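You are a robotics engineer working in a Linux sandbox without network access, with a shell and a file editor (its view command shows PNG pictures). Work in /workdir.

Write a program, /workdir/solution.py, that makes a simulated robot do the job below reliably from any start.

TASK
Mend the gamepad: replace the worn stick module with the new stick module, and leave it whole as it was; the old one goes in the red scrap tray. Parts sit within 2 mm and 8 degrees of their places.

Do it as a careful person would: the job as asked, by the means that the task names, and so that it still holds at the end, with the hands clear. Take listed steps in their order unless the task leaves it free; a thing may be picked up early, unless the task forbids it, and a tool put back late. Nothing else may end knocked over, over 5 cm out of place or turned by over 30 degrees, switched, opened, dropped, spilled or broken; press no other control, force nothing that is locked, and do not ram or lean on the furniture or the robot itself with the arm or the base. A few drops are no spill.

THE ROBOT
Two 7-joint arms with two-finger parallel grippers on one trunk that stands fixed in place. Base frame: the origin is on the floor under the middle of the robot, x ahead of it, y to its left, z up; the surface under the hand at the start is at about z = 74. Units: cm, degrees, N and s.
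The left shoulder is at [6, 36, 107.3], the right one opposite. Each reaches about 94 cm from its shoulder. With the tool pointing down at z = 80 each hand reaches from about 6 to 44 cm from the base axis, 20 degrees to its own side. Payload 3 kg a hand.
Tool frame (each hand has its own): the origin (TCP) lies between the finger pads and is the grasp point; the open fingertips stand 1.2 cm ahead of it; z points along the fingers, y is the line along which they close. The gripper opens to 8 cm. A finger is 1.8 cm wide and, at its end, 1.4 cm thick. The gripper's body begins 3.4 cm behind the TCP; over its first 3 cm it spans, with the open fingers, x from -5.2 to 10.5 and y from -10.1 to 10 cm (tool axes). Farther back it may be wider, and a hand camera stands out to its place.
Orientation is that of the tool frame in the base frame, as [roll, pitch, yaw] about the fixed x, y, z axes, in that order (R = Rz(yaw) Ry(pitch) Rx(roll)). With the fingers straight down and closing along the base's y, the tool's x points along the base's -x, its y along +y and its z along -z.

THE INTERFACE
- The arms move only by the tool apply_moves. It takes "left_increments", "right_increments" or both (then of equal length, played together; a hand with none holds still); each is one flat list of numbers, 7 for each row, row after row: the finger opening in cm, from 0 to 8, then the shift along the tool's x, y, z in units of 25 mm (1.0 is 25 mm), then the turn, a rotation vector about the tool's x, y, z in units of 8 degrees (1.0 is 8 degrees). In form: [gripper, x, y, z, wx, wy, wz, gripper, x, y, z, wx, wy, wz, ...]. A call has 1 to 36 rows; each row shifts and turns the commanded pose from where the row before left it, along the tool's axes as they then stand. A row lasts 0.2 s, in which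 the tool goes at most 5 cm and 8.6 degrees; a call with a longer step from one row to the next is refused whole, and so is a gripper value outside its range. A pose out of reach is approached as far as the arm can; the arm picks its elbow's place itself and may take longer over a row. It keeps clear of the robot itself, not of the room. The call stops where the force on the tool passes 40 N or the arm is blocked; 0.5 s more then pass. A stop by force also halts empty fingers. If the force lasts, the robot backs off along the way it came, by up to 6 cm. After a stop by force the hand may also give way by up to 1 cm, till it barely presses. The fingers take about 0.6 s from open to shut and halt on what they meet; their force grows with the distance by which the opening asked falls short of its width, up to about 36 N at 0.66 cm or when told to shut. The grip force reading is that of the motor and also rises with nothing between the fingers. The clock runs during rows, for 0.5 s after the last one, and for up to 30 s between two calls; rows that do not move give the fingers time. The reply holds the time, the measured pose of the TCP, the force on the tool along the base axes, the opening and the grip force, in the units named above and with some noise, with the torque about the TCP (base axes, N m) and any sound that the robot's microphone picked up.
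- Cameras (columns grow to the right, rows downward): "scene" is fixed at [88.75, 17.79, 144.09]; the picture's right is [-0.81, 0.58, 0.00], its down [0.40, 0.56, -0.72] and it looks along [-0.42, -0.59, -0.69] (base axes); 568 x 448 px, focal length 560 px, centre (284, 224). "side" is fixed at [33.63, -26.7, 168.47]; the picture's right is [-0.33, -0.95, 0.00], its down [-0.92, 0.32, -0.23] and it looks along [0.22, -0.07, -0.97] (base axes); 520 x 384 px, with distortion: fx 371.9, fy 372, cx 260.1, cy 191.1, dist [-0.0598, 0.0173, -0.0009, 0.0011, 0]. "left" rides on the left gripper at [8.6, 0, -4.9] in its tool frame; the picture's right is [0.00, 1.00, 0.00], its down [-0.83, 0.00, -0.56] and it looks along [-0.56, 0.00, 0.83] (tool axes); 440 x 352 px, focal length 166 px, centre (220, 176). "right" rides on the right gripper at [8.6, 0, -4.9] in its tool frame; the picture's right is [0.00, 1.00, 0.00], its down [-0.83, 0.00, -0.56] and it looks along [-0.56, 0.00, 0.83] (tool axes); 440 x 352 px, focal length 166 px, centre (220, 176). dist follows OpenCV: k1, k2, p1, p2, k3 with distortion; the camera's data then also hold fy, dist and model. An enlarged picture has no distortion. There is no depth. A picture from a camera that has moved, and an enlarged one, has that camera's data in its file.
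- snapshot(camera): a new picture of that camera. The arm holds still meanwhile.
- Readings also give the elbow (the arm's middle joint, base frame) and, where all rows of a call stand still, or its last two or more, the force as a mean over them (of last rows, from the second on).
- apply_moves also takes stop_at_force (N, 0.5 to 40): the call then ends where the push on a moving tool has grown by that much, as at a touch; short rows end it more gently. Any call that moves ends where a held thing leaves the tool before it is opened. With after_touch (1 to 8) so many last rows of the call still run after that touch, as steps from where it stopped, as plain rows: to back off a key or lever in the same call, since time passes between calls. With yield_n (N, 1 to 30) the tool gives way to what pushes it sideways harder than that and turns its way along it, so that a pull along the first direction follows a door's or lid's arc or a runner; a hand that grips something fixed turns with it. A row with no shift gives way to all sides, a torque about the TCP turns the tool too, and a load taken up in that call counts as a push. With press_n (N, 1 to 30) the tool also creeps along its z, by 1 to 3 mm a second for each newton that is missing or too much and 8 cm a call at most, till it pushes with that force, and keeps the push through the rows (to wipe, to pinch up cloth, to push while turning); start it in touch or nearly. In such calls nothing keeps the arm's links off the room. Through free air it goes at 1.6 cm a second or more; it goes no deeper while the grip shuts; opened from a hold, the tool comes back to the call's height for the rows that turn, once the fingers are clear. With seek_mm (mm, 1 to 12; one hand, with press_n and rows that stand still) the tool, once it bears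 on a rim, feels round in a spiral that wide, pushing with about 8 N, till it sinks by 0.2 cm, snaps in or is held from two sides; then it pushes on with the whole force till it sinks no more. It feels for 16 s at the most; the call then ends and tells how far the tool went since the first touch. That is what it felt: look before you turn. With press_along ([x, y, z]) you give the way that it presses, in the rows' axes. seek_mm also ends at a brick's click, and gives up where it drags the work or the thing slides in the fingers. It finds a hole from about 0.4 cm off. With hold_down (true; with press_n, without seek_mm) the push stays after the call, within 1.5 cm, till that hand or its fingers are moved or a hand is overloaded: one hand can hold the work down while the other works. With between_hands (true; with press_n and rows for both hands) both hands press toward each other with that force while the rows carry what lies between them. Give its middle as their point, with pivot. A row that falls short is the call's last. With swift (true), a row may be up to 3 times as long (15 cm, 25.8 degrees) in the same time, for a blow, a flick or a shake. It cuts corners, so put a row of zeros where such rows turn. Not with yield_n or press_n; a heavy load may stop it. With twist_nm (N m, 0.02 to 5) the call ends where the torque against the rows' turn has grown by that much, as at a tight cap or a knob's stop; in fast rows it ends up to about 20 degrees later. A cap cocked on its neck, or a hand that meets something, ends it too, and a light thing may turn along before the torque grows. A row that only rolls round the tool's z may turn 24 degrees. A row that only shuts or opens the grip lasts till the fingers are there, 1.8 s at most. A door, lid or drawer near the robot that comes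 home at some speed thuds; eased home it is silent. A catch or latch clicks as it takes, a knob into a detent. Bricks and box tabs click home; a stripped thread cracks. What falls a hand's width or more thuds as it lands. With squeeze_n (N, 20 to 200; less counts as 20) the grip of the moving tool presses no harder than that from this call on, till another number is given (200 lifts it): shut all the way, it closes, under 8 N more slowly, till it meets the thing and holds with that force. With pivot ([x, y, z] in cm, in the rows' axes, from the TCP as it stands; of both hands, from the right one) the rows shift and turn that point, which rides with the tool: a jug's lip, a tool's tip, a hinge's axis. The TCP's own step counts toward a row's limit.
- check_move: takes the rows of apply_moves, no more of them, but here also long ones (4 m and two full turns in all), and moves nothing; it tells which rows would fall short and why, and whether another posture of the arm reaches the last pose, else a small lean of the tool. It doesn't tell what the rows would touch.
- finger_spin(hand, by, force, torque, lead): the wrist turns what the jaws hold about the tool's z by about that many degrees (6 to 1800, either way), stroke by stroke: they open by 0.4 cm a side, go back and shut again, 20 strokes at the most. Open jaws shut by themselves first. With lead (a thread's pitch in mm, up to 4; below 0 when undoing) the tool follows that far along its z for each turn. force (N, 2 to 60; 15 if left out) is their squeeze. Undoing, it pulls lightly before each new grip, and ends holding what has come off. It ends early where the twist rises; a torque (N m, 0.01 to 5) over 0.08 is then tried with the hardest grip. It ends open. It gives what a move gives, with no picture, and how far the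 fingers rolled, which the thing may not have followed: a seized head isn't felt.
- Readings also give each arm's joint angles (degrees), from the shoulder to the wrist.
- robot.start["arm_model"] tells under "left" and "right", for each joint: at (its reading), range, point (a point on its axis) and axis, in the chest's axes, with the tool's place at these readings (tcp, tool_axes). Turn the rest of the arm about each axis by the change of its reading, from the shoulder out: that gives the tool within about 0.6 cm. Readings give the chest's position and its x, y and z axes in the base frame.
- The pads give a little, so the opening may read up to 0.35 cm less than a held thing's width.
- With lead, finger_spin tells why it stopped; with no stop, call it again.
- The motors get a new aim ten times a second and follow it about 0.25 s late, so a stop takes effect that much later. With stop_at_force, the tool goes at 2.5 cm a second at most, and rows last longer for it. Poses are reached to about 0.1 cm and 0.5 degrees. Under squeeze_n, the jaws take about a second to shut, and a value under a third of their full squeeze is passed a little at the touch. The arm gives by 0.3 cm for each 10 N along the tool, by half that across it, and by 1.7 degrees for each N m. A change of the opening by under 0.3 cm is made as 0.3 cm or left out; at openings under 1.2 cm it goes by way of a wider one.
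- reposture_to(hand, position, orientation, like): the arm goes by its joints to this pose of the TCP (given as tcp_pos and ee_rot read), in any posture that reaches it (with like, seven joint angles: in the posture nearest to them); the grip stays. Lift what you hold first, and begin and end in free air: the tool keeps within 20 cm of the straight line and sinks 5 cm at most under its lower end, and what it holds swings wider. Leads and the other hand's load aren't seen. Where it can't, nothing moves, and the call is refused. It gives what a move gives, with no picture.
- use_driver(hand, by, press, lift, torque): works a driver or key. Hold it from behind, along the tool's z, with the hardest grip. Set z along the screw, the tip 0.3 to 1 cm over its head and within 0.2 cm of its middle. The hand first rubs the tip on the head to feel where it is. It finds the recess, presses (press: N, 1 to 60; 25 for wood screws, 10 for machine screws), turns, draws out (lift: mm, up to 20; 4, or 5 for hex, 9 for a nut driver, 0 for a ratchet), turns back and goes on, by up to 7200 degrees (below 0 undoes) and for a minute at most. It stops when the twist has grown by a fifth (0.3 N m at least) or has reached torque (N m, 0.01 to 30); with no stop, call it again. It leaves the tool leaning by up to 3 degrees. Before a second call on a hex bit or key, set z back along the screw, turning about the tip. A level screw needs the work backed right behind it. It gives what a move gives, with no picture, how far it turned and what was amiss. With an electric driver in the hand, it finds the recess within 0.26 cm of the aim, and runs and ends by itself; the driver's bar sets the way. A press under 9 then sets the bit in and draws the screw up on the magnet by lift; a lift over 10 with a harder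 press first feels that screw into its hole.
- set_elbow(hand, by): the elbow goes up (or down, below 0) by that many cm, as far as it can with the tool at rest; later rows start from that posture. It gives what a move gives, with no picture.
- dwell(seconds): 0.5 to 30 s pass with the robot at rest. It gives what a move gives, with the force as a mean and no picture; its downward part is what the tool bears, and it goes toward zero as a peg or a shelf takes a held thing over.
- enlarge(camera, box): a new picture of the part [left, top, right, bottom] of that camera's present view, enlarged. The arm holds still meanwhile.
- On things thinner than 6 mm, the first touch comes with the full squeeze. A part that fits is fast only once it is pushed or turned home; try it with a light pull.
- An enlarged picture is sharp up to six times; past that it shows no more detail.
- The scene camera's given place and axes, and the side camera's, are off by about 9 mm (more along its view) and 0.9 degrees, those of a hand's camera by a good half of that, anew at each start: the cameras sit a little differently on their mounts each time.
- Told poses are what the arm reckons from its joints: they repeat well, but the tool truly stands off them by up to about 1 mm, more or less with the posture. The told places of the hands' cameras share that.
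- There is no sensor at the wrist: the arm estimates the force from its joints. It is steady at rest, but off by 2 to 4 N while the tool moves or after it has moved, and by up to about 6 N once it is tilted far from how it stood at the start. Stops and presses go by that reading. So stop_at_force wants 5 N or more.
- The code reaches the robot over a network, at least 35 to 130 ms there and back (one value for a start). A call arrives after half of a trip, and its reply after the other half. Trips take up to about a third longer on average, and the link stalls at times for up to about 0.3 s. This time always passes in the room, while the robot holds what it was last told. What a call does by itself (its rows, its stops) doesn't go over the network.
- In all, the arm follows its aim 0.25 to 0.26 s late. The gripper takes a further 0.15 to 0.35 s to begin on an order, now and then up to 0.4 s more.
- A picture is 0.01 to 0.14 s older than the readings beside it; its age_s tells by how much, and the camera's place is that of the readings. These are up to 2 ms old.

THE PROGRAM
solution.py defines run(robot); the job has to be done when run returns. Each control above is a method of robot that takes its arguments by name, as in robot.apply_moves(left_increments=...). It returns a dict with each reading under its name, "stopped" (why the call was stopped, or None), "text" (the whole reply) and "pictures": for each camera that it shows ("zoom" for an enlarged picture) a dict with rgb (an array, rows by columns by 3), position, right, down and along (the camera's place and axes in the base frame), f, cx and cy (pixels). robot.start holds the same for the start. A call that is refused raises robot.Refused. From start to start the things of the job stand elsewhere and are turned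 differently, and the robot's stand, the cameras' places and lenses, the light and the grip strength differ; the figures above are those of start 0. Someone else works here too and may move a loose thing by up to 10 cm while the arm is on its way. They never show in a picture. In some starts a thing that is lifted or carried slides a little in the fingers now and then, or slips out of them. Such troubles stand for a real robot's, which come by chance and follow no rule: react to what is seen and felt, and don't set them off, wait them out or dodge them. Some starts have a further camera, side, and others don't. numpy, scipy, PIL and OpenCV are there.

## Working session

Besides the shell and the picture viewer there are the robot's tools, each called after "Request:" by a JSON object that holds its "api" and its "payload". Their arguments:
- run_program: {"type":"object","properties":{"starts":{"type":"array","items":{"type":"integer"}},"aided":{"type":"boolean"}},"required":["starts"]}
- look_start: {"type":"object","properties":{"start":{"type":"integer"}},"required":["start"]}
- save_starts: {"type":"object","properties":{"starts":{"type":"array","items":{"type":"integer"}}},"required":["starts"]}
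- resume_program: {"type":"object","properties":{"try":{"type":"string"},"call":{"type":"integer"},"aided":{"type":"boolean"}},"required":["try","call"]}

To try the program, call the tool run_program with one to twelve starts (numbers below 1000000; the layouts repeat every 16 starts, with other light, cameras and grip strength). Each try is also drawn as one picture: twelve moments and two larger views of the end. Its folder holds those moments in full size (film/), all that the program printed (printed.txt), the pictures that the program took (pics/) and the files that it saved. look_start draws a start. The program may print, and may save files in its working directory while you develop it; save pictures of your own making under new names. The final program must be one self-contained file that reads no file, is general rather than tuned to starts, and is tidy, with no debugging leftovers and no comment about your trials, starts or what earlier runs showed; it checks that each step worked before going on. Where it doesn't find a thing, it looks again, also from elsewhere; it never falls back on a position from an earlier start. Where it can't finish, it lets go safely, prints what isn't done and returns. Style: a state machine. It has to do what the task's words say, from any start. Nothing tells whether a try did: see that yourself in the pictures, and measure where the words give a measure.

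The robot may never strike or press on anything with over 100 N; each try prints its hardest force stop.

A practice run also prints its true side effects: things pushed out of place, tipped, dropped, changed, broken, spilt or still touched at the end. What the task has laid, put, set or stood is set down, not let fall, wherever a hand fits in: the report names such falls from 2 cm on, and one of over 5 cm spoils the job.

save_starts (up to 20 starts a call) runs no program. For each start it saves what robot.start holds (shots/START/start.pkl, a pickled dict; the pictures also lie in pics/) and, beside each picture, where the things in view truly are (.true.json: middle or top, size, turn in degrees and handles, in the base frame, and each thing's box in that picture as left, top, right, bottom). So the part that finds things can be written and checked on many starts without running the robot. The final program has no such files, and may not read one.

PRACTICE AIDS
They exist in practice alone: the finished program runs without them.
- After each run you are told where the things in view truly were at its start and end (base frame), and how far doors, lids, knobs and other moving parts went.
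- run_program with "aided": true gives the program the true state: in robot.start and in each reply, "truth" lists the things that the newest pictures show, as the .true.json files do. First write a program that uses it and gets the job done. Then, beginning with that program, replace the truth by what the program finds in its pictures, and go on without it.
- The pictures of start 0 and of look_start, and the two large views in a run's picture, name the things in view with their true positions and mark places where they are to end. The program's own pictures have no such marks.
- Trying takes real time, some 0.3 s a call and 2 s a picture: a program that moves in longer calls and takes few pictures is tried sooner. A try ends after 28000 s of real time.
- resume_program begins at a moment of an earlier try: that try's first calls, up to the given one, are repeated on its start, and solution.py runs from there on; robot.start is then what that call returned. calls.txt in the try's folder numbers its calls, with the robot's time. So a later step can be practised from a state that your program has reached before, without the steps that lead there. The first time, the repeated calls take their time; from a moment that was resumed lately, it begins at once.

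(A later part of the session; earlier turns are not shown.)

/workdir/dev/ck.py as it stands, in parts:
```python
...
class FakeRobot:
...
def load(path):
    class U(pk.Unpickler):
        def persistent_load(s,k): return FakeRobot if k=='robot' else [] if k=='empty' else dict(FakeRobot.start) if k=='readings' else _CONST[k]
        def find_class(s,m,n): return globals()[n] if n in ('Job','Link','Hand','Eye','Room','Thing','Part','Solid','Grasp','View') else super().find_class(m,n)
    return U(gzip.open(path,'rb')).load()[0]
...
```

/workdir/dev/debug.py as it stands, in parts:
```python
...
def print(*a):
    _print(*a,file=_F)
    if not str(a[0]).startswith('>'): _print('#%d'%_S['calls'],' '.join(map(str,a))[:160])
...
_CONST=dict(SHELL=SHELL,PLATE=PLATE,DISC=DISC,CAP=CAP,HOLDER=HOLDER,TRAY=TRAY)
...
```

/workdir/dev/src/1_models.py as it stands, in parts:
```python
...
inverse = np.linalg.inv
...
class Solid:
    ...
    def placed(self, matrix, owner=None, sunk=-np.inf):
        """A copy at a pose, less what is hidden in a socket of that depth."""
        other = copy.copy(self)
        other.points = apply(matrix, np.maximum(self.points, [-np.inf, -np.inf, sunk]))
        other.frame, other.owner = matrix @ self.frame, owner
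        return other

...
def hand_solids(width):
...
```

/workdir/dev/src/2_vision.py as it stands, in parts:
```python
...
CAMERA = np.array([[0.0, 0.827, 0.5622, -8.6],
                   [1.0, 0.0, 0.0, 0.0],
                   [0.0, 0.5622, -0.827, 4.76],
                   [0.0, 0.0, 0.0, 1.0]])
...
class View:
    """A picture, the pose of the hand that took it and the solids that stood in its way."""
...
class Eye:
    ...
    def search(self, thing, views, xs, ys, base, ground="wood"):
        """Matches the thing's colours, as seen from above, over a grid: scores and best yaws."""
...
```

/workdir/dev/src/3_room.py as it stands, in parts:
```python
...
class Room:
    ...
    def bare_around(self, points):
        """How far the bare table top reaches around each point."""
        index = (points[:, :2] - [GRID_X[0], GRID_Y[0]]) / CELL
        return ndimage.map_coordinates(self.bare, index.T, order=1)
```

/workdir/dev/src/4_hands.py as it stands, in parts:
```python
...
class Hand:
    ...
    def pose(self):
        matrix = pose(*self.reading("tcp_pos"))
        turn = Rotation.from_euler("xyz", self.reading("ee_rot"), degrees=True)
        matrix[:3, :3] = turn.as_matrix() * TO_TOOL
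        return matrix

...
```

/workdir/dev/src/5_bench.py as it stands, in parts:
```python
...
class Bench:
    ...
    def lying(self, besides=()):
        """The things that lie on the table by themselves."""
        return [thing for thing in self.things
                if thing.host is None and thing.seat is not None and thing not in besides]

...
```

```bash
cd /workdir; for s in 108 110; do echo == $s; grep -n "FAULT" runs/105_start$s/log.txt; L=$(grep -n "FAULT" runs/105_start$s/log.txt | tail -1 | cut -d: -f1); awk -v L=$L 'NR>=L' runs/105_start$s/log.txt | grep -v "^   #\|REPOST" | head -42 | cut -c1-200; done
```

```text
== 108
294:FAULT worn module (54.36 -25.59 77.44 y-91.8 t0.1) pad (55.30 -27.48 74.06 y-91.7 t0.0)
FAULT worn module (54.36 -25.59 77.44 y-91.8 t0.1) pad (55.30 -27.48 74.06 y-91.7 t0.0)
scrap: the worn module has slipped
LOST worn module (43.09 -28.33 77.48 y-91.5 t0.4) pad (55.30 -27.48 74.06 y-91.7 t0.0)
> recover worn module #311 t438 elb 17
> choose worn module #314 t444 elb 17
> seek worn module #314 t444 elb 17
   f27 fit scrap tray (42.90 -28.20 74.06 y-120.6 t0.0) d [-0.07 -0.15  0.  ] [ 0.   0.  -0.6] scrap 0.76 all 0.76 T[-0.  -0.   0.1] y59.0 t0 
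   f28 fit gamepad (55.21 -27.49 74.06 y-91.5 t0.0) d [ 0.01 -0.09  0.  ] [0.  0.  0.2] old m 0.42 gamep 0.72 all 0.67 T[-0.  0.  1.] y-92.0 t0 
   f29 fit holder (48.09 -5.31 74.06 y-119.1 t0.0) d [-0.07  0.06  0.  ] [0.  0.  0.9] holde 0.72 all 0.70 T[ 0.  -0.1 -0.4] y-119.0 t0 
   f30 fit scrap tray (42.93 -28.32 74.06 y-120.1 t0.0) d [0.09 0.08 0.  ] [0.  0.  0.5] scrap 0.62 all 0.62 T[-0.   0.1  0.1] y59.0 t0 
   f31 fit right cap (60.42 -15.81 74.06 y-91.8 t0.0) d [-0.01 -0.02  0.  ] [0. 0. 0.] right 0.95 all 0.50 T[-0.  0. -0.] y-92.0 t0 
   f32 fit left cap (54.47 -14.98 74.06 y-91.8 t0.0) d [-0.03  0.02  0.  ] [0. 0. 0.] left  0.76 all 0.33 T[-0.1 -0.  -0. ] y-92.0 t0 
   f33 fit direction disc (45.62 -15.07 74.06 y-46.7 t0.0) d [-0.03  0.04  0.  ] [0. 0. 0.] direc 1.00 all 0.38 T[-0.  -0.  -0.1] y-47.0 t0 
   f34 fit faceplate (61.47 -41.11 74.06 y177.9 t0.0) d [-0.04  0.    0.  ] [ 0.   0.  -0.5] facep 0.94 all 0.94 T[ 0.   0.  -0.1] y179.0 t0 
   blobs [ 49.73 -27.81  74.81]
   f35 fit gamepad (55.19 -27.50 74.06 y-91.5 t0.0) d [ 0.01 -0.01  0.  ] [0. 0. 0.] old m 1.00 gamep 0.55 all 0.90 T[0.  0.1 1. ] y-92.0 t0 
   f36 fit holder (48.09 -5.31 74.06 y-119.1 t0.0) d [-0.  0.  0.] [0. 0. 0.] all 0.00 T[ 0.  -0.1 -0.4] y-119.0 t0 
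   f37 fit scrap tray (42.77 -28.01 74.06 y-120.8 t0.0) d [-0.19 -0.3   0.  ] [ 0.   0.  -0.7] scrap 1.00 all 1.00 T[ 0.1 -0.2  0.1] y59.0 t0 
   f38 fit right cap (60.44 -15.82 74.06 y-91.8 t0.0) d [-0.  0.  0.] [0. 0. 0.] all 0.00 T[-0.  0. -0.] y-92.0 t0 
   f39 fit left cap (54.45 -15.01 74.06 y-91.8 t0.0) d [0. 0. 0.] [0. 0. 0.] all 0.00 T[-0.  0. -0.] y-92.0 t0 
   f40 fit direction disc (45.61 -15.12 74.06 y-46.7 t0.0) d [ 0. -0.  0.] [0. 0. 0.] all 0.00 T[-0.   0.  -0.1] y-47.0 t0 
   f41 fit faceplate (61.47 -41.11 74.06 y177.9 t0.0) d [0. 0. 0.] [0. 0. 0.] all 0.00 T[ 0.   0.  -0.1] y179.0 t0 
   blobs [ 49.46 -27.69  75.08]
   f42 LOCATE worn module [[ 49.46 -27.69  75.08]] (49.90 -26.94 74.10 y-82.5 t0.8) 0.86 T[ 0.   0.  -0.1] y-82.0 t0 cpu 2
> choose worn module #357 t495 elb 17
   f43 fit worn module (47.19 13.43 74.06 y-23.4 t0.0) d [-0.05 -0.14  0.  ] [0.  0.  0.6] worn  0.27 all 0.27 T[  2.7 -40.3  -0.1] y-82.0 t0 
   f44 fit worn module (40.85 12.48 74.06 y-132.0 t0.0) d [0.27 0.28 0.  ] [0. 0. 0.] worn  0.12 all 0.12 T[  9.  -39.4  -0.1] y-82.0 t0 
   f45 fit worn module (44.46 -20.10 74.06 y-132.0 t0.0) d [0.   0.01 0.  ] [0. 0. 0.] worn  0.00 all 0.00 T[ 5.4 -6.8 -0.1] y-82.0 t0 
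   f46 fit worn module (47.16 13.17 74.06 y-17.3 t0.0) d [-0.17 -0.26  0.  ] [0.  0.  6.7] worn  0.26 all 0.26 T[  2.7 -40.1  -0.1] y-82.0 t0 
   f47 fit worn module (40.69 12.06 74.06 y-42.7 t0.0) d [ 0.3  -0.28  0.  ] [ 0.   0.  -0.7] worn  0.12 all 0.12 T[  9.2 -39.   -0.1] y-82.0 t0 
   f48 fit worn module (33.38 12.31 74.06 y-39.8 t0.0) d [0.19 0.22 0.  ] [0.  0.  2.2] worn  0.08 all 0.08 T[ 16.5 -39.2  -0.1] y-82.0 t0 
   f49 fit worn module (47.54 13.18 74.06 y-92.7 t0.0) d [0.08 0.26 0.  ] [ 0.   0.  15.3] worn  0.27 all 0.27 T[  2.4 -40.1  -0.1] y-82.0 t0 
   f50 fit worn module (39.85 12.26 74.06 y-129.5 t0.0) d [0.62 0.24 0.  ] [0.  0.  2.5] worn  0.12 all 0.12 T[ 10.  -39.2  -0.1] y-82.0 t0 
   f51 fit worn module (44.44 -20.41 74.06 y-132.0 t0.0) d [-0.01 -0.02  0.  ] [0. 0. 0.] worn  0.00 all 0.00 T[ 5.5 -6.5 -0.1] y-82.0 t0 
choose: the worn module is nowhere to be seen
> recover worn module #390 t524 elb 17
> choose worn module #391 t527 elb 17
> seek worn module #391 t527 elb 17
   f52 fit scrap tray (42.87 -28.27 74.06 y-120.4 t0.0) d [0.17 0.22 0.  ] [0.  0.  0.4] scrap 0.88 all 0.88 T[0.  0.1 0.1] y59.0 t0 
   f53 fit gamepad (55.21 -27.47 74.06 y-91.8 t0.0) d [-0.03  0.01  0.  ] [ 0.   0.  -0.3] old m 0.20 gamep 0.79 all 0.71 T[-0.  0.  1.] y-92.0 t0 
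   f54 fit holder (48.07 -5.32 74.06 y-119.8 t0.0) d [ 0.02 -0.    0.  ] [ 0.   0.  -0.7] holde 0.73 all 0.68 T[ 0.  -0.1 -0.4] y-119.0 t0 
   f55 fit scrap tray (42.92 -28.32 74.06 y-119.4 t0.0) d [0.02 0.07 0.  ] [0. 0. 1.] scrap 0.40 all 0.40 T[-0.   0.1  0.1] y59.0 t0 
== 110
376:FAULT new module (70.29 -14.79 79.00 y-90.5 t0.0) pad (54.84 -38.76 74.02 y-90.4 t0.0)
FAULT new module (70.29 -14.79 79.00 y-90.5 t0.0) pad (54.84 -38.76 74.02 y-90.4 t0.0)
fit: the new module has slipped
LOST new module (58.58 -30.58 79.04 y-90.4 t0.4) pad (54.84 -38.76 74.02 y-90.4 t0.0)
> recover new module #397 t578 elb 20
> choose new module #400 t584 elb 20
> seek new module #400 t584 elb 20
   f33 fit gamepad (54.80 -38.73 74.02 y-90.3 t0.0) d [-0.03 -0.03  0.  ] [0.  0.  0.1] gamep 0.93 all 0.89 T[ 0.1 -0.1  1. ] y-90.0 t0 
   f34 fit holder (62.86 -11.82 74.02 y-92.9 t0.0) d [-0.09 -0.03  0.  ] [ 0.  0. -0.] holde 0.69 all 0.60 T[ 0.1 -0.2 -0.4] y-93.0 t0 
   f35 fit scrap tray (56.23 -23.15 74.02 y-21.0 t0.0) d [-0.11 -0.17  0.  ] [0. 0. 0.] scrap 0.55 all 0.55 T[ 0.2 -0.   0.1] y-21.0 t0 
   f36 fit right cap (42.06 -40.56 74.02 y-90.2 t0.0) d [-0.01  0.    0.  ] [0. 0. 0.] right 0.00 all 0.00 T[-2.9  4.4  0. ] y-90.0 t0 
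   f37 fit left cap (46.33 -26.29 74.02 y-90.2 t0.0) d [0.   0.02 0.  ] [0. 0. 0.] left  1.00 all 0.35 T[ 0.1 -0.   0. ] y-90.0 t0 
   f38 fit direction disc (65.87 -26.50 74.02 y-90.2 t0.0) d [-0.01  0.01  0.  ] [0. 0. 0.] direc 1.00 all 0.45 T[ 0.  -0.1 -0.1] y-90.0 t0 
   f39 fit faceplate (65.28 -38.70 74.02 y-90.4 t0.0) d [-0.02 -0.02  0.  ] [0.  0.  0.2] facep 0.94 all 0.94 T[ 0.  -0.1 -0. ] y-91.0 t0 
   blobs [ 62.06 -25.99  75.01]
   f40 fit gamepad (54.80 -38.73 74.02 y-90.3 t0.0) d [0. 0. 0.] [0. 0. 0.] all 0.00 T[ 0.1 -0.1  1. ] y-90.0 t0 
   f41 fit holder (62.86 -11.82 74.02 y-92.9 t0.0) d [ 0. -0.  0.] [0. 0. 0.] all 0.00 T[ 0.1 -0.2 -0.4] y-93.0 t0 
   f42 fit scrap tray (56.10 -23.17 74.02 y-21.1 t0.0) d [-0.23 -0.23  0.  ] [ 0.   0.  -0.1] scrap 0.88 all 0.88 T[ 0.3 -0.   0.1] y-21.0 t0 
   f43 fit right cap (42.05 -40.57 74.02 y-90.2 t0.0) d [0. 0. 0.] [0. 0. 0.] all 0.00 T[-2.9  4.4  0. ] y-90.0 t0 
   f44 fit left cap (46.31 -26.29 74.02 y-90.2 t0.0) d [0. 0. 0.] [0. 0. 0.] all 0.00 T[ 0.1 -0.   0. ] y-90.0 t0 
   f45 fit direction disc (65.84 -26.52 74.02 y-90.2 t0.0) d [ 0.   -0.02  0.  ] [0. 0. 0.] direc 1.00 all 1.00 T[ 0.1 -0.1 -0.1] y-90.0 t0 
   f46 fit faceplate (65.28 -38.70 74.02 y-90.4 t0.0) d [0. 0. 0.] [0. 0. 0.] all 0.00 T[ 0.  -0.1 -0. ] y-91.0 t0 
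   blobs [ 62.26 -26.13  74.84]
   f47 LOCATE new module [[ 62.26 -26.13  74.84]] (62.46 -25.39 74.06 y-90.8 t1.1) 0.96 T[ 0.  -0.  -0.1] y-90.0 t0 cpu 2
> choose new module #436 t631 elb 20
   f48 fit new module (64.78 -19.96 74.02 y-138.0 t0.0) d [0.02 0.07 0.  ] [0. 0. 0.] new m 0.00 all 0.00 T[-2.3 -5.4 -0. ] y-90.0 t0 
   f49 fit new module (60.54 -30.34 74.02 y-48.0 t0.0) d [-0.06  0.07  0.  ] [0. 0. 0.] new m 0.00 all 0.00 T[ 2.   4.9 -0. ] y-90.0 t0 
   f50 fit new module (66.96 -20.77 74.02 y-132.0 t0.0) d [-0.02 -0.01  0.  ] [0. 0. 0.] new m 0.00 all 0.00 T[-4.5 -4.6 -0. ] y-90.0 t0 
   f51 fit new module (64.50 -19.74 74.02 y-138.0 t0.0) d [ 0.   -0.08  0.  ] [0. 0. 0.] new m 0.00 all 0.00 T[-2.  -5.7 -0. ] y-90.0 t0 
   f52 fit new module (60.41 -30.48 74.02 y-138.0 t0.0) d [ 0.02 -0.08  0.  ] [0. 0. 0.] new m 0.00 all 0.00 T[ 2.1  5.1 -0. ] y-90.0 t0 
   f53 fit new module (69.48 -22.86 74.02 y-132.0 t0.0) d [-0.04 -0.    0.  ] [0. 0. 0.] new m 0.00 all 0.00 T[-7.  -2.5 -0. ] y-90.0 t0 
   f54 fit new module (65.29 -20.41 74.02 y-132.0 t0.0) d [ 0.13 -0.02  0.  ] [ 0.  0. -0.] new m 0.00 all 0.00 T[-2.8 -5.  -0. ] y-90.0 t0 
   f55 fit new module (69.75 -23.41 74.02 y-132.0 t0.0) d [ 0.01 -0.04  0.  ] [ 0.  0. -0.] new m 0.00 all 0.00 T[-7.3 -2.  -0. ] y-90.0 t0 
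   f56 fit new module (46.34 -26.30 74.02 y-129.0 t0.0) d [-0.1  -0.03  0.  ] [0. 0. 3.] new m 0.29 all 0.29 T[16.2  0.9 -0. ] y-90.0 t0 
choose: the new module is nowhere to be seen
> recover new module #463 t654 elb 20
> choose new module #464 t656 elb 20
> seek new module #464 t656 elb 20
   f57 fit gamepad (54.82 -38.75 74.02 y-90.3 t0.0) d [0.02 0.01 0.  ] [0. 0. 0.] gamep 0.83 all 0.78 T[ 0.1 -0.1  1. ] y-90.0 t0 
   f58 fit holder (62.88 -11.85 74.02 y-92.9 t0.0) d [0.02 0.02 0.  ] [0.  0.  0.1] holde 0.50 all 0.42 T[ 0.1 -0.2 -0.4] y-93.0 t0 
   f59 fit scrap tray (56.26 -23.16 74.02 y-21.0 t0.0) d [0.15 0.06 0.  ] [0.  0.  0.1] scrap 0.60 all 0.60 T[ 0.1 -0.   0.1] y-21.0 t0 
   f60 fit right cap (42.05 -40.58 74.02 y-90.2 t0.0) d [ 0.01 -0.    0.  ] [0. 0. 0.] right 0.00 all 0.00 T[-2.9  4.4  0. ] y-90.0 t0 
   f61 fit left cap (46.36 -26.28 74.02 y-90.2 t0.0) d [-0.    0.05  0.  ] [0. 0. 0.] left  0.93 all 0.33 T[ 0. -0.  0.] y-90.0 t0 
```

```bash
cd /workdir; L=$(grep -n "stopped by force" runs/105_start115/log.txt | head -1 | cut -d: -f1); sed -n "$((L-14)),$((L+3))p" runs/105_start115/log.txt | cut -c1-260; grep -n "FAULT\|^> " runs/105_start115/log.txt | head -70 | cut -c1-120 | tr '\n' ';'
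```

```text
4:> survey  #3 t7 elb 99;9:> feel_table  #13 t17 elb 99;18:> calibrate  #21 t35 elb 25;44:> choose  #52 t74 elb 21;51:> move_pad right cap #60 t87 elb 21;78:> choose right cap #88 t126 elb 21;87:> take_off right cap #98 t140 elb 21;105:> recover right cap #115 t164 elb 21;109:> choose right cap #119 t172 elb 21;115:> take_off right cap #126 t181 elb 21;145:> park right cap #156 t233 elb 20;155:> choose right cap #167 t250 elb 20;164:> take_off left cap #177 t263 elb 20;181:> recover left cap #193 t286 elb 20;184:> choose left cap #196 t292 elb 20;189:> take_off left cap #202 t299 elb 20;216:> park left cap #229 t348 elb 20;229:> choose left cap #239 t364 elb 20;238:> take_off direction disc #249 t377 elb 20;268:> park direction disc #279 t429 elb 20;284:> choose direction disc #292 t448 elb 20;293:> take_off faceplate #302 t460 elb 20;321:> park faceplate #330 t511 elb 20;336:> choose faceplate #342 t529 elb 20;346:> tell_worn  #353 t543 elb 20;351:> choose  #358 t550 elb 20;355:> take_off worn module #363 t556 elb 20;385:FAULT worn module (57.06 -34.12 76.57 y-99.6 t0.1) pad (57.61 -36.11 74.14 y-99.5 t0.0);389:> recover worn module #395 t611 elb 20;392:> choose worn module #398 t617 elb 20;393:> seek worn module #398 t617 elb 20;440:> rescue worn module #440 t670 elb 20;455:> scrap worn module #453 t693 elb 20;468:> choose worn module #467 t714 elb 20;475:> take_up new module #475 t723 elb 20;496:> park new module #496 t754 elb 20;504:> choose new module #505 t766 elb 20;514:> take_up new module #516 t781 elb 20;526:> fit new module #528 t799 elb 20;546:> choose new module #550 t830 elb 20;552:> take_up faceplate #557 t840 elb 20;570:> fit faceplate #575 t864 elb 20;591:> choose faceplate #599 t896 elb 20;597:> take_up direction disc #606 t904 elb 20;609:>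 recover direction disc #617 t919 elb 20;611:> choose direction disc #619 t923 elb 20;620:> take_up direction disc #629 t935 elb 20;636:> recover direction disc #644 t953 elb 20;638:> choose direction disc #646 t957 elb 20;645:> take_up direction disc #654 t967 elb 20;660:> recover direction disc #668 t984 elb 20;662:> choose direction disc #670 t988 elb 20;669:> take_up direction disc #678 t997 elb 20;681:> recover direction disc #689 t1012 elb 20;683:> choose direction disc #691 t1016 elb 20;690:> take_up direction disc #699 t1025 elb 20;705:> recover direction disc #713 t1043 elb 20;707:> choose direction disc #715 t1046 elb 20;714:> take_up direction disc #723 t1056 elb 20;727:> recover direction disc #735 t1072 elb 20;729:> choose direction disc #737 t1075 elb 20;736:> take_up direction disc #745 t1085 elb 20;752:> recover direction disc #760 t1104 elb 20;754:> choose direction disc #762 t1107 elb 20;761:> take_up direction disc #770 t1117 elb 20;777:> recover direction disc #785 t1136 elb 20;779:> choose direction disc #787 t1139 elb 20;786:> take_up direction disc #795 t1149 elb 20;802:> recover direction disc #810 t1168 elb 20;804:> choose direction disc #812 t1171 elb 20;sed: invalid option -- '1'
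Usage: sed [OPTION]... {script-only-if-no-other-script} [input-file]...

  -n, --quiet, --silent
                 suppress automatic printing of pattern space
      --debug
                 annotate program execution
  -e script, --expression=script
                 add the script to the commands to be executed
  -f script-file, --file=script-file
                 add the contents of script-file to the commands to be executed
  --follow-symlinks
                 follow symlinks when processing in place
  -i[SUFFIX], --in-place[=SUFFIX]
                 edit files in place (makes backup if SUFFIX supplied)
  -l N, --line-length=N
                 specify the desired line-wrap length for the 'l' command
  --posix
                 disable all GNU extensions.
  -E, -r, --regexp-extended
                 use extended regular expressions in the script
                 (for portability use POSIX -E).
  -s, --separate
                 consider files as separate rather than as a single,
                 continuous long stream.
      --sandbox
                 operate in sandbox mode (disable e/r/w commands).
  -u, --unbuffered
                 load minimal amounts of data from the input files and flush
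                 the output buffers more often
  -z, --null-data
                 separate lines by NUL characters
      --help     display this help and exit
      --version  output version information and exit

If no -e, --expression, -f, or --file option is given, then the first
non-option argument is taken as the sed script to interpret.  All
remaining arguments are names of input files; if no input files are
specified, then the standard input is read.

GNU sed home page: <https://www.gnu.org/software/sed/>.
General help using GNU software: <https://www.gnu.org/gethelp/>.
```

```bash
cd /workdir; sed -n '87,110p;597,640p' runs/105_start115/log.txt | cut -c1-300; ls runs/105_start115 | head -30 | tr '\n' ' '
```

```text
> take_off right cap #98 t140 elb 21
   #99 r [64.42, -17.17, 108.29] [-179.8, -25.0, -89.9] F [-1.5, -0.5, -0.3] w 3.48 E [ 21 -28 135] [ 30  17  -6  94 -22  80 -60] {} 
   #100 r [60.76, -26.36, 100.87] [-179.8, -13.8, -94.1] F [0.4, 0.3, -0.1] w 3.48 E [ 18 -33 138] [ 22   8  -8 118 -14  59 -65] {} 
   #101 r [56.3, -37.94, 91.65] [179.9, -0.2, -99.4] F [0.1, 0.9, 0.5] w 3.48 E [ 18 -36 138] [ 11   6 -13 136   2  38 -84] {} 
   REPOST [ 18 -36 138] [  3   6  -5 136   0  38 -83]
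   #103 r [56.28, -37.85, 82.65] [-179.9, 0.1, -99.4] F [-1.6, 0.4, 1.0] w 3.48 E [ 24 -36 135] [  2  18  -4 137   3  25 -85] {} 
   f9 fit gamepad (57.52 -36.12 74.14 y-99.5 t0.0) d [-0.11  0.01  0.  ] [0.  0.  0.1] facep 0.99 gamep 0.50 left  1.00 direc 1.00 right 0.98 all 0.92 T[-0.  -0.   0.9] y-99.0 t0 
   #106 r [56.26, -37.89, 81.97] [-179.9, 0.0, -99.4] F [-1.0, 1.3, 1.3] w 3.48 E [ 24 -36 134] [  2  20  -4 136   3  24 -85] {} 
   #107 r [56.43, -37.83, 81.86] [179.8, 0.3, -99.7] F [-0.6, 0.6, 0.1] w 3.48 E [ 24 -36 134] [  2  20  -3 136   4  24 -85] {} 
   #108 r [56.29, -37.82, 81.98] [-179.8, -0.1, -99.7] F [-0.4, 0.7, 0.4] w 3.48 E [ 24 -36 134] [  2  19  -4 136   3  24 -84] {} 
   #109 r [56.3, -37.86, 81.91] [179.7, -0.1, -99.4] F [-0.7, 0.2, 0.9] w 3.48 E [ 24 -36 134] [  2  20  -4 136   3  24 -85] {} 
   #110 r [56.32, -37.84, 81.97] [179.7, -0.1, -99.4] F [0.1, -0.2, 1.1] w 3.48 E [ 24 -36 134] [  2  20  -4 136   3  25 -85] {} 
   #111 r [56.27, -37.87, 81.87] [-179.6, -0.1, -99.4] F [-0.1, -1.3, 1.4] w 3.48 E [ 24 -36 134] [  2  20  -4 137   3  23 -85] {} 
   #112 r [56.39, -37.89, 79.25] [-180.0, 0.2, -99.4] F [-0.3, -0.1, 0.8] w 3.48 E [ 26 -36 133] [  1  24  -3 136   4  21 -86] {} 
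   #113 r [56.38, -37.87, 79.17] [-180.0, 0.2, -99.9] F [-0.1, -0.7, 0.5] w 1.77 E [ 26 -36 133] [  1  24  -3 135   4  21 -85] {} heard: pop
   #114 r [56.36, -37.88, 79.51] [-180.0, 0.1, -99.9] F [0.6, -0.3, -3.8] w 1.77 E [ 26 -36 133] [  1  23  -3 136   4  21 -85] {} heard: snap
   #115 r [56.36, -37.9, 79.18] [-180.0, 0.2, -99.9] F [0.7, -0.7, -1.4] w 1.77 E [ 26 -36 133] [  1  24  -3 136   4  21 -85] {} 
take_off: the right cap did not come off
> recover right cap #115 t164 elb 21
   REPOST [ 26 -36 133] [  1  24  -3 136   4  21 -85]
   #118 r [56.39, -37.86, 79.22] [-180.0, 0.2, -99.9] F [-0.4, 0.4, -0.1] w 3.45 E [ 26 -36 133] [  1  24  -3 135   4  21 -85] {} 
   #119 r [56.35, -37.89, 82.69] [180.0, 0.2, -99.8] F [1.1, -1.9, -1.3] w 3.45 E [ 24 -36 135] [  1  18  -3 136   3  25 -84] {} 
> choose right cap #119 t172 elb 21
   #120 r [56.34, -37.9, 82.7] [180.0, 0.2, -99.9] F [1.1, -2.0, -1.1] w 7.97 E [ 24 -36 135] [  1  18  -3 136   3  25 -84] {} 
> take_up direction disc #606 t904 elb 20
   #607 r [64.57, -17.18, 108.24] [-180.0, -25.0, -89.9] F [-0.4, 2.1, -1.8] w 3.97 E [ 21 -28 135] [ 33  18  -9  94 -20  80 -61] {} 
   #608 r [60.85, -18.18, 103.18] [179.9, -18.8, -103.7] F [0.5, -0.9, -1.0] w 3.97 E [ 20 -29 136] [ 31  14 -10 106 -14  73 -49] {} 
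   #609 r [57.39, -19.11, 98.12] [180.0, -12.3, -116.8] F [-0.2, -1.4, 0.3] w 3.97 E [ 18 -31 137] [ 30  10 -10 119  -8  61 -39] {} 
   #610 r [53.71, -20.16, 93.12] [-179.8, -6.4, -130.7] F [0.0, -0.4, 0.1] w 3.97 E [ 17 -32 138] [ 30   7 -10 132  -3  47 -28] {} 
   #611 r [50.07, -21.04, 88.08] [-179.9, -0.1, -144.6] F [-0.3, 0.1, 0.4] w 3.97 E [ 17 -32 138] [ 29   6 -10 144   2  30 -18] {} 
   #612 r [50.04, -20.96, 78.91] [179.9, 0.2, -144.0] F [0.6, -0.1, 1.5] w 3.97 E [ 23 -28 134] [ 26  21  -6 143   8  17 -23] {} 
   f68 fit direction disc (50.07 -21.16 74.14 y-144.3 t0.0) d [0.05 0.08 0.  ] [0. 0. 0.] direc 0.93 all 0.93 T[-0.1  0.1 -0.2] y-144.0 t0 
   #615 r [50.04, -21.14, 78.39] [-180.0, -0.2, -144.5] F [0.6, 0.5, 1.6] w 3.97 E [ 24 -28 134] [ 26  22  -6 142   8  17 -23] {} 
   #616 r [50.06, -21.14, 78.3] [-180.0, 0.1, -144.1] F [0.5, 0.4, 0.8] w 3.97 E [ 24 -28 134] [ 26  22  -6 143   8  16 -23] {} 
   #617 r [50.08, -21.2, 77.03] [-180.0, 0.1, -144.2] F [-0.4, 0.2, 2.0] w 3.97 E [ 24 -28 133] [ 27  24  -6 142  10  14 -25] {} stopped in row 5 (right hand): TOUCH
take_up: the right hand was stopped in row 5 (right hand): the force on the tool changed by as much as was asked; the commanded pose now lies on the row's line, as far along as the tool got
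> recover direction disc #617 t919 elb 20
   #619 r [50.01, -21.21, 80.46] [180.0, 0.1, -144.1] F [-0.6, 0.7, -1.0] w 3.97 E [ 22 -29 135] [ 28  18  -8 144   8  19 -23] {} 
> choose direction disc #619 t923 elb 20
   #620 r [50.04, -21.21, 80.49] [180.0, 0.1, -144.1] F [-0.7, 0.7, -0.9] w 7.95 E [ 22 -29 135] [ 28  18  -8 143   8  19 -23] {} 
   #621 r [50.1, -21.15, 89.53] [179.9, 0.2, -144.1] F [-0.1, 0.2, -2.1] w 7.95 E [ 16 -32 138] [ 30   4 -11 144   2  32 -18] {} 
   REPOST [ 16 -33 138] [ 19   4   0 144   0  32 -17]
   #623 r [53.72, -20.16, 94.26] [-179.9, -6.2, -130.5] F [-2.2, -0.9, -3.3] w 7.95 E [ 17 -32 138] [ 19   5   0 132  -4  49 -27] {} 
   #624 r [57.3, -19.27, 98.77] [179.6, -12.4, -116.8] F [-2.1, -0.6, -2.4] w 7.95 E [ 18 -31 137] [ 20   9   1 118  -9  62 -38] {} 
   REPOST [ 18 -31 137] [ 26   9  -6 118  -8  62 -38]
   #626 r [60.98, -18.22, 103.51] [179.7, -18.8, -103.5] F [-0.3, 0.0, -1.4] w 7.95 E [ 20 -30 136] [ 27  14  -5 105 -14  73 -49] {} 
   #627 r [64.41, -17.24, 108.15] [179.9, -24.9, -90.0] F [0.3, 0.0, -2.4] w 7.95 E [ 21 -28 135] [ 28  17  -4  94 -22  80 -60] {} 
> take_up direction disc #629 t935 elb 20
   #630 r [64.39, -17.22, 108.16] [180.0, -25.0, -89.6] F [0.3, -0.2, -2.2] w 3.97 E [ 21 -28 135] [ 28  17  -4  94 -22  80 -60] {} 
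   #631 r [60.79, -18.25, 103.15] [-179.8, -18.7, -103.8] F [-0.2, 0.5, 0.1] w 3.97 E [ 20 -30 136] [ 27  13  -5 106 -15  72 -48] {} 
   #632 r [57.28, -19.21, 98.07] [-179.6, -12.6, -116.8] F [-2.4, 0.6, 0.0] w 3.97 E [ 18 -31 137] [ 26   9  -5 119  -9  61 -38] {} 
   #633 r [53.61, -20.18, 93.1] [179.8, -6.3, -130.5] F [-0.1, -0.9, -0.5] w 3.97 E [ 17 -32 138] [ 25   6  -6 132  -3  47 -28] {} 
   #634 r [50.11, -21.17, 88.03] [180.0, 0.2, -144.5] F [0.3, 1.0, 0.7] w 3.97 E [ 17 -32 138] [ 24   6  -6 144   1  30 -18] {} 
   #635 r [50.01, -21.05, 78.98] [179.8, -0.3, -144.3] F [-1.1, -1.3, 0.9] w 3.97 E [ 23 -29 134] [ 26  20  -6 143   7  18 -22] {} 
   f69 fit direction disc (50.08 -21.15 74.14 y-144.3 t0.0) d [-0.02  0.    0.  ] [0. 0. 0.] direc 0.91 all 0.91 T[-0.1  0.  -0.2] y-144.0 t0 
   #638 r [50.09, -21.14, 78.32] [179.8, 0.2, -144.3] F [-1.3, -0.5, 0.5] w 3.97 E [ 24 -29 134] [ 25  22  -5 143   8  16 -23] {} 
   #639 r [50.06, -21.21, 78.34] [-179.7, -0.3, -144.3] F [-2.0, -0.6, -0.8] w 3.97 E [ 24 -28 134] [ 26  22  -6 142   7  16 -22] {} 
   #640 r [50.11, -21.15, 78.37] [179.8, 0.2, -144.3] F [-1.4, -0.4, -0.8] w 3.97 E [ 24 -28 134] [ 25  22  -5 143   8  16 -23] {} 
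   #641 r [50.1, -21.14, 78.27] [179.8, 0.2, -144.3] F [-1.2, 0.2, -0.8] w 3.97 E [ 24 -28 134] [ 25  22  -5 142   8  16 -23] {} 
   #642 r [50.02, -21.11, 78.29] [-179.7, -0.3, -144.3] F [-0.5, 0.0, 0.7] w 3.97 E [ 24 -28 134] [ 26  22  -6 142   7  16 -22] {} 
   #643 r [50.09, -21.16, 78.37] [-180.0, 0.1, -144.2] F [-0.6, 0.5, 0.6] w 3.97 E [ 24 -28 134] [ 26  22  -6 143   8  16 -23] {} 
   #644 r [50.1, -21.21, 77.04] [-179.9, 0.1, -144.2] F [-0.2, 0.7, 1.1] w 3.97 E [ 25 -28 133] [ 25  24  -5 142   8  14 -23] {} stopped in row 6 (right hand): TOUCH
take_up: the right hand was stopped in row 6 (right hand): the force on the tool changed by as much as was asked; the commanded pose now lies on the row's line, as far along as the tool got
> recover direction disc #644 t953 elb 20
   #646 r [50.04, -21.2, 80.46] [-180.0, 0.1, -144.2] F [-0.1, 0.5, -2.9] w 3.97 E [ 22 -29 135] [ 26  18  -6 143   6  19 -22] {} 
> choose direction disc #646 t957 elb 20
   #647 r [50.05, -21.19, 80.46] [-180.0, 0.1, -144.2] F [-0.2, 0.4, -2.8] w 7.95 E [ 22 -29 135] [ 26  18  -6 143   6  19 -22] {} 
   #648 r [50.18, -21.18, 89.48] [179.9, 0.1, -144.2] F [0.5, 1.5, -1.9] w 7.95 E [ 16 -32 138] [ 27   4  -8 144   1  32 -18] {} 
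calls.txt ck_021.pkl ck_052.pkl ck_060.pkl ck_088.pkl ck_098.pkl ck_115.pkl ck_119.pkl ck_126.pkl ck_156.pkl ck_167.pkl ck_177.pkl ck_193.pkl ck_196.pkl ck_202.pkl ck_229.pkl ck_239.pkl ck_249.pkl ck_279.pkl ck_292.pkl ck_302.pkl ck_330.pkl ck_342.pkl ck_353.pkl ck_358.pkl ck_363.pkl ck_395.pkl ck_398.pkl ck_440.pkl ck_453.pkl 
```

```bash
cd /workdir; grep -n " cap" runs/105_start115/log.txt | grep -v "^[0-9]*:> " | cut -c1-170 | head -40; python - <<'E'
exec(open('/workdir/dev/ck.py').read())
for c in (167,239,292,342,440,467,505,550,606):
    j=load('runs/105_start115/ck_%03d.pkl'%c)
    print(c,[(t.name[:7],np.round(t.pose[:2,3],1).tolist()) for t in j.lying()])
E
```

```text
104:take_off: the right cap did not come off
146:   f11 HAND right cap (56.31 -37.74 79.22 y-98.7 t1.3) d [-0.09 -0.05  0.02] [-0.4  1.2  0. ] right 0.91 all 0.91 T[-0.1 -0.1 -0.2] y-99.0 t0 
154:   f12 fit right cap (47.18 -34.90 74.14 y-143.7 t0.0) d [0.13 0.04 0.  ] [0. 0. 0.] right 1.00 all 1.00 T[-0.1  0.1 -0.1] y-144.0 t0 
180:take_off: the left cap did not come off
217:   f15 HAND left cap (57.07 -33.92 79.16 y-98.9 t1.6) d [-0.08 -0.02  0.02] [-0.3  1.5  0. ] left  0.85 all 0.85 T[-0.1 -0.2 -0.1] y-99.0 t0 
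218:   f16 HAND left cap (57.10 -34.31 79.28 y-99.0 t1.1) d [0.29 0.06 0.14] [-0.2  1.1 -0. ] left  0.88 all 0.88 T[-0.1  0.2 -0.2] y-99.0 t0 
219:   f17 HAND left cap (57.09 -34.28 79.27 y-99.0 t1.2) d [0.44 0.08 0.6 ] [-0.2  1.2 -0. ] left  0.88 all 0.88 T[-0.1  0.2 -0.2] y-99.0 t0 
220:   f18 HAND left cap (57.10 -34.33 79.29 y-99.0 t1.0) d [-0.08 -0.02  0.51] [-0.1  1.  -0. ] left  0.88 all 0.88 T[-0.1  0.2 -0.2] y-99.0 t0 
221:   f19 HAND left cap (57.09 -34.26 79.27 y-99.0 t1.2) d [0.77 0.16 0.14] [-0.2  1.2 -0. ] left  0.87 all 0.87 T[-0.1  0.2 -0.2] y-99.0 t0 
228:   f20 fit left cap (45.10 -29.47 74.14 y-98.8 t0.0) d [0.03 0.03 0.  ] [0. 0. 0.] left  1.00 all 1.00 T[-0.1 -0.  -0.1] y-99.0 t0 
414:   f41 fit right cap (47.31 -34.74 74.14 y-143.7 t0.0) d [-0.2  -0.06  0.  ] [0. 0. 0.] right 1.00 all 0.38 T[-0.2 -0.1 -0.1] y-144.0 t0 
415:   f42 fit left cap (45.12 -29.44 74.14 y-98.8 t0.0) d [-0.03  0.02  0.  ] [0. 0. 0.] left  0.00 all 0.00 T[ 2.  -5.4 -0.1] y-144.0 t0 
434:   f48 fit right cap (47.26 -34.78 74.14 y-143.7 t0.0) d [-0.14 -0.05  0.  ] [0. 0. 0.] right 1.00 all 0.60 T[-0.2 -0.  -0.1] y-144.0 t0 
435:   f49 fit left cap (45.10 -29.47 74.14 y-98.8 t0.0) d [0. 0. 0.] [0. 0. 0.] all 0.00 T[ 2.  -5.3 -0.1] y-144.0 t0 
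824:not done: the right cap is not on the pad
825:not done: the left cap is not on the pad
167 [('gamepad', [57.6, -36.1]), ('holder', [71.0, -17.7]), ('scrap t', [59.7, -19.0]), ('right c', [47.2, -34.9])]
239 [('gamepad', [57.7, -36.1]), ('holder', [71.0, -17.7]), ('scrap t', [59.7, -19.0]), ('right c', [47.2, -34.9]), ('left ca', [45.1, -29.5])]
292 [('gamepad', [57.6, -36.1]), ('holder', [71.0, -17.7]), ('scrap t', [59.7, -19.0]), ('right c', [47.2, -34.9]), ('left ca', [45.1, -29.5]), ('directi', [50.1, -21.1])]
342 [('gamepad', [57.7, -36.2]), ('holder', [71.0, -17.7]), ('scrap t', [59.7, -19.0]), ('right c', [47.2, -34.9]), ('left ca', [45.1, -29.5]), ('directi', [50.1, -21.1]), ('facepla', [50.2, -12.2])]
440 [('gamepad', [57.7, -36.1]), ('holder', [71.2, -17.8]), ('scrap t', [59.6, -19.0]), ('right c', [47.3, -34.8]), ('left ca', [45.1, -29.5]), ('directi', [50.1, -21.1]), ('facepla', [50.3, -12.1]), ('worn mo', [57.1, -34.1])]
467 [('gamepad', [57.7, -36.1]), ('holder', [71.2, -17.8]), ('scrap t', [59.7, -19.1]), ('right c', [47.3, -34.8]), ('left ca', [45.1, -29.5]), ('directi', [50.1, -21.1]), ('facepla', [50.3, -12.1])]
505 [('gamepad', [57.7, -36.1]), ('holder', [71.2, -18.1]), ('scrap t', [59.7, -19.1]), ('new mod', [68.4, -25.6]), ('right c', [47.3, -34.8]), ('left ca', [45.1, -29.5]), ('directi', [50.1, -21.1]), ('facepla', [50.3, -12.1])]
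550 [('gamepad', [58.0, -36.2]), ('holder', [71.2, -18.1]), ('scrap t', [59.7, -19.1]), ('right c', [47.3, -34.8]), ('left ca', [45.1, -29.5]), ('directi', [50.1, -21.1]), ('facepla', [50.3, -12.1])]
606 [('gamepad', [58.1, -36.3]), ('holder', [71.2, -18.1]), ('scrap t', [59.7, -19.1]), ('right c', [47.3, -34.8]), ('left ca', [45.1, -29.5]), ('directi', [50.1, -21.1])]
```

```bash
cd /workdir; ls runs/105_start115/pics | head -12; ls runs/105_start115/pics | wc -l; sed -n '1,12p;230,250p' runs/105_start115/calls.txt | cut -c1-140; cat runs/105_start115/pics/$(ls runs/105_start115/pics | grep json | sed -n 3p) | head -c 600
```

```text
000_left.json
000_left.png
000_right.json
000_right.png
000_scene.json
000_scene.png
000_side.json
000_side.png
007_right.json
007_right.png
012_right.json
012_right.png
170
1 1.4 s apply_moves
2 5.0 s apply_moves
3 6.6 s apply_moves
4 7.6 s apply_moves
5 8.7 s dwell
6 8.8 s snapshot
7 11.2 s apply_moves
8 12.9 s reposture_to
9 14.0 s dwell
10 14.1 s snapshot
11 16.3 s apply_moves
12 17.4 s dwell
230 349.4 s dwell
231 349.5 s enlarge
232 352.8 s apply_moves
233 353.9 s reposture_to
234 356.3 s apply_moves
235 359.3 s apply_moves
236 361.7 s apply_moves
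237 363.1 s apply_moves
238 364.3 s dwell
239 364.4 s enlarge
240 367.3 s apply_moves
241 368.5 s apply_moves
242 369.9 s reposture_to
243 371.1 s apply_moves
244 372.3 s apply_moves
245 373.8 s reposture_to
246 375.0 s apply_moves
247 376.1 s reposture_to
248 377.2 s dwell
249 377.3 s snapshot
250 380.7 s apply_moves
{"position": [104.2, 5.44, 143.33], "right": [-0.6123, 0.7906, 0.0], "down": [0.5158, 0.3994, -0.7579], "along": [-0.5992, -0.4641, -0.6523], "f": 510.4, "cx": 284.0, "cy": 224.0, "age_s": 0.108}
```

```bash
cd /workdir; cat > dev/exp/trust.py <<'E'
exec(open('/workdir/dev/ck.py').read())
import json,collections
from PIL import Image
def name_of(path):
    class U(pk.Unpickler):
        def persistent_load(s,k): return FakeRobot if k=='robot' else [] if k=='empty' else dict(FakeRobot.start) if k=='readings' else _CONST[k]
        def find_class(s,m,n): return globals()[n] if n in ('Job','Link','Hand','Eye','Room','Thing','Part','Solid','Grasp','View') else super().find_class(m,n)
    return U(gzip.open(path,'rb')).load()[:2]
def view_of(j,run,n):
    d=json.load(open(f'{run}/pics/{n:03d}_right.json')); d['rgb']=np.array(Image.open(f'{run}/pics/{n:03d}_right.png').convert('RGB'))
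    C=np.eye(4); C[:3,:3]=np.array([d['right'],d['down'],d['along']]).T; C[:3,3]=d['position']
    H=C@inverse(CAMERA); so=[s.placed(H) for s in hand_solids(8.0)]
    return View(j.eye,d,H,so[:1]+so[-4:])
res=collections.defaultdict(list); rng=np.random.default_rng(0)
for run in sorted(glob.glob(sys.argv[1])):
    calls=[l.split() for l in open(run+'/calls.txt')]; snaps=[int(c[0]) for c in calls if c[-1]=='snapshot']
    for ck in sorted(glob.glob(run+'/ck_*.pkl'))[:42]:
        j,name=name_of(ck); n=int(ck.split('_')[-1][:-4])
        if name!='choose' or j.lost: continue
        s=[k for k in snaps if k>n]
        if not s or s[0]>n+16: continue
        try: v=view_of(j,run,s[0])
        except FileNotFoundError: continue
        xs=np.arange(j.room.edge-3.0,96.0,1/3); ys=np.arange(j.room.wall,15.0,1/3)
        for t in j.lying():
            if t.symmetry==360 and rng.random()<0.7: continue
            sc,_=j.eye.search(t,[v],xs,ys,j.table); p=t.pose
            dist=np.hypot(xs[:,None]-p[0,3],ys-p[1,3])
            a,b=(sc[dist<l].max(initial=0) for l in (0.7,3.0))
            far=np.ones_like(dist,bool)
            for o in j.lying():
                if o.shape is t.shape or o is t: far&=np.hypot(xs[:,None]-o.pose[0,3],ys-o.pose[1,3])>3+t.extent/2
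            g=np.stack(np.meshgrid(xs,ys,[j.table+.5],indexing='ij'),-1).reshape(-1,3)
            bare=(j.room.bare_around(g)>0.5).reshape(sc.shape)
            res[t.name.split()[-1] if 'module' not in t.name else t.name].append((a,b-a,sc[far&bare].max(),np.median(sc[far&bare])))
            if a<0.3 or b-a>0.03: print(run[-8:],n,t.name,'%.2f %.2f'%(a,b))
for k,r in res.items():
    r=np.array(r); print('%-12s n=%3d'%(k,len(r)),'own',np.percentile(r[:,0],[0,5,50]),'elsewhere max',np.percentile(r[:,2],[50,95,100]),'median %.2f'%np.median(r[:,3]))
E
time python dev/exp/trust.py 'runs/105_start*' 2>&1 | tail -50
```

```text
start108 1092 worn module 0.00 0.04
holder       n=  1 own [0.56 0.56 0.56] elsewhere max [-0.05 -0.05 -0.05] median -0.16
tray         n=  1 own [0.75 0.75 0.75] elsewhere max [-0.02 -0.02 -0.02] median -0.17
cap          n=  2 own [0.63 0.63 0.63] elsewhere max [0.34 0.34 0.34] median 0.30
disc         n=  1 own [0.76 0.76 0.76] elsewhere max [0.59 0.59 0.59] median 0.29
worn module  n=  1 own [0. 0. 0.] elsewhere max [0.53 0.53 0.53] median 0.31
real	0m14.988s
user	0m11.922s
sys	0m2.825s
```

```bash
cd /workdir; ls runs/105_start115/pics | grep png | tr '\n' ' ' | head -c 700; echo; grep -c snapshot runs/105_start115/calls.txt; ls runs/105_start115/pics | grep -c right.png; grep "snapshot" runs/105_start115/calls.txt | cut -d' ' -f1 | tr '\n' ' '; ls runs/105_start115/pics | grep right.png | cut -d_ -f1 | tr '\n' ' '
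```

```text
000_left.png 000_right.png 000_scene.png 000_side.png 007_right.png 012_right.png 015_right.png 032_zoom.png 038_zoom.png 044_zoom.png 050_zoom.png 055_zoom.png 063_zoom.png 073_right.png 087_zoom.png 107_zoom.png 119_right.png 127_zoom.png 151_right.png 160_zoom.png 188_zoom.png 198_zoom.png 209_right.png 215_zoom.png 236_right.png 244_zoom.png 268_zoom.png 276_zoom.png 287_right.png 296_zoom.png 321_zoom.png 333_zoom.png 344_right.png 352_zoom.png 376_zoom.png 386_zoom.png 398_right.png 403_zoom.png 408_right.png 417_zoom.png 456_zoom.png 461_zoom.png 465_zoom.png 470_zoom.png 477_zoom.png 482_zoom.png 489_zoom.png 506_zoom.png 517_zoom.png 525_right.png 538_zoom.png 549_zoom.png 556_zoom.
25
26
6 10 13 60 98 126 177 202 249 302 353 363 475 516 557 606 629 654 678 699 723 745 770 795 820 000 007 012 015 073 119 151 209 236 287 344 398 408 525 568 610 660 684 710 734 756 780 803 828 854 879 
```

```bash
cd /workdir; python - <<'E'
s=open('dev/exp/trust.py').read()
s=s.replace("    for ck in sorted(","    nums=dict(zip(snaps,sorted(int(f.split('/')[-1].split('_')[0]) for f in glob.glob(run+'/pics/*_right.png'))[1:]))\n    for ck in sorted(")
s=s.replace("view_of(j,run,s[0])","view_of(j,run,nums[s[0]])")
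open('dev/exp/trust.py','w').write(s)
E
time python dev/exp/trust.py 'runs/105_start*' 2>&1 | tail -50
```

```text
start108 1016 worn module 0.00 0.06
start108 1092 worn module 0.00 0.07
start108 1164 worn module 0.00 0.03
start108 357 worn module 0.00 0.04
start108 432 worn module 0.00 0.04
start108 504 worn module 0.00 0.07
start108 579 worn module 0.00 0.06
start110 1062 new module 0.23 0.23
start110 1124 new module 0.26 0.26
start110 436 new module 0.28 0.28
start110 498 new module 0.20 0.20
start110 560 new module 0.19 0.19
holder       n=156 own [0.56 0.57 0.6 ] elsewhere max [0.21 0.26 0.27] median -0.11
tray         n=156 own [0.68 0.73 0.81] elsewhere max [0.22 0.23 0.24] median -0.15
cap          n=247 own [0.34 0.34 0.68] elsewhere max [0.37 0.72 0.73] median 0.28
disc         n= 93 own [0.55 0.57 0.76] elsewhere max [0.59 0.63 0.64] median 0.24
gamepad      n= 57 own [0.36 0.4  0.48] elsewhere max [0.11 0.13 0.14] median -0.33
faceplate    n= 23 own [0.68 0.68 0.72] elsewhere max [0.2  0.28 0.29] median -0.15
new module   n= 10 own [0.19 0.19 0.32] elsewhere max [0.41 0.42 0.43] median 0.26
worn module  n=  7 own [0. 0. 0.] elsewhere max [0.51 0.54 0.54] median 0.29
real	1m41.584s
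user	1m38.691s
sys	0m2.731s
```

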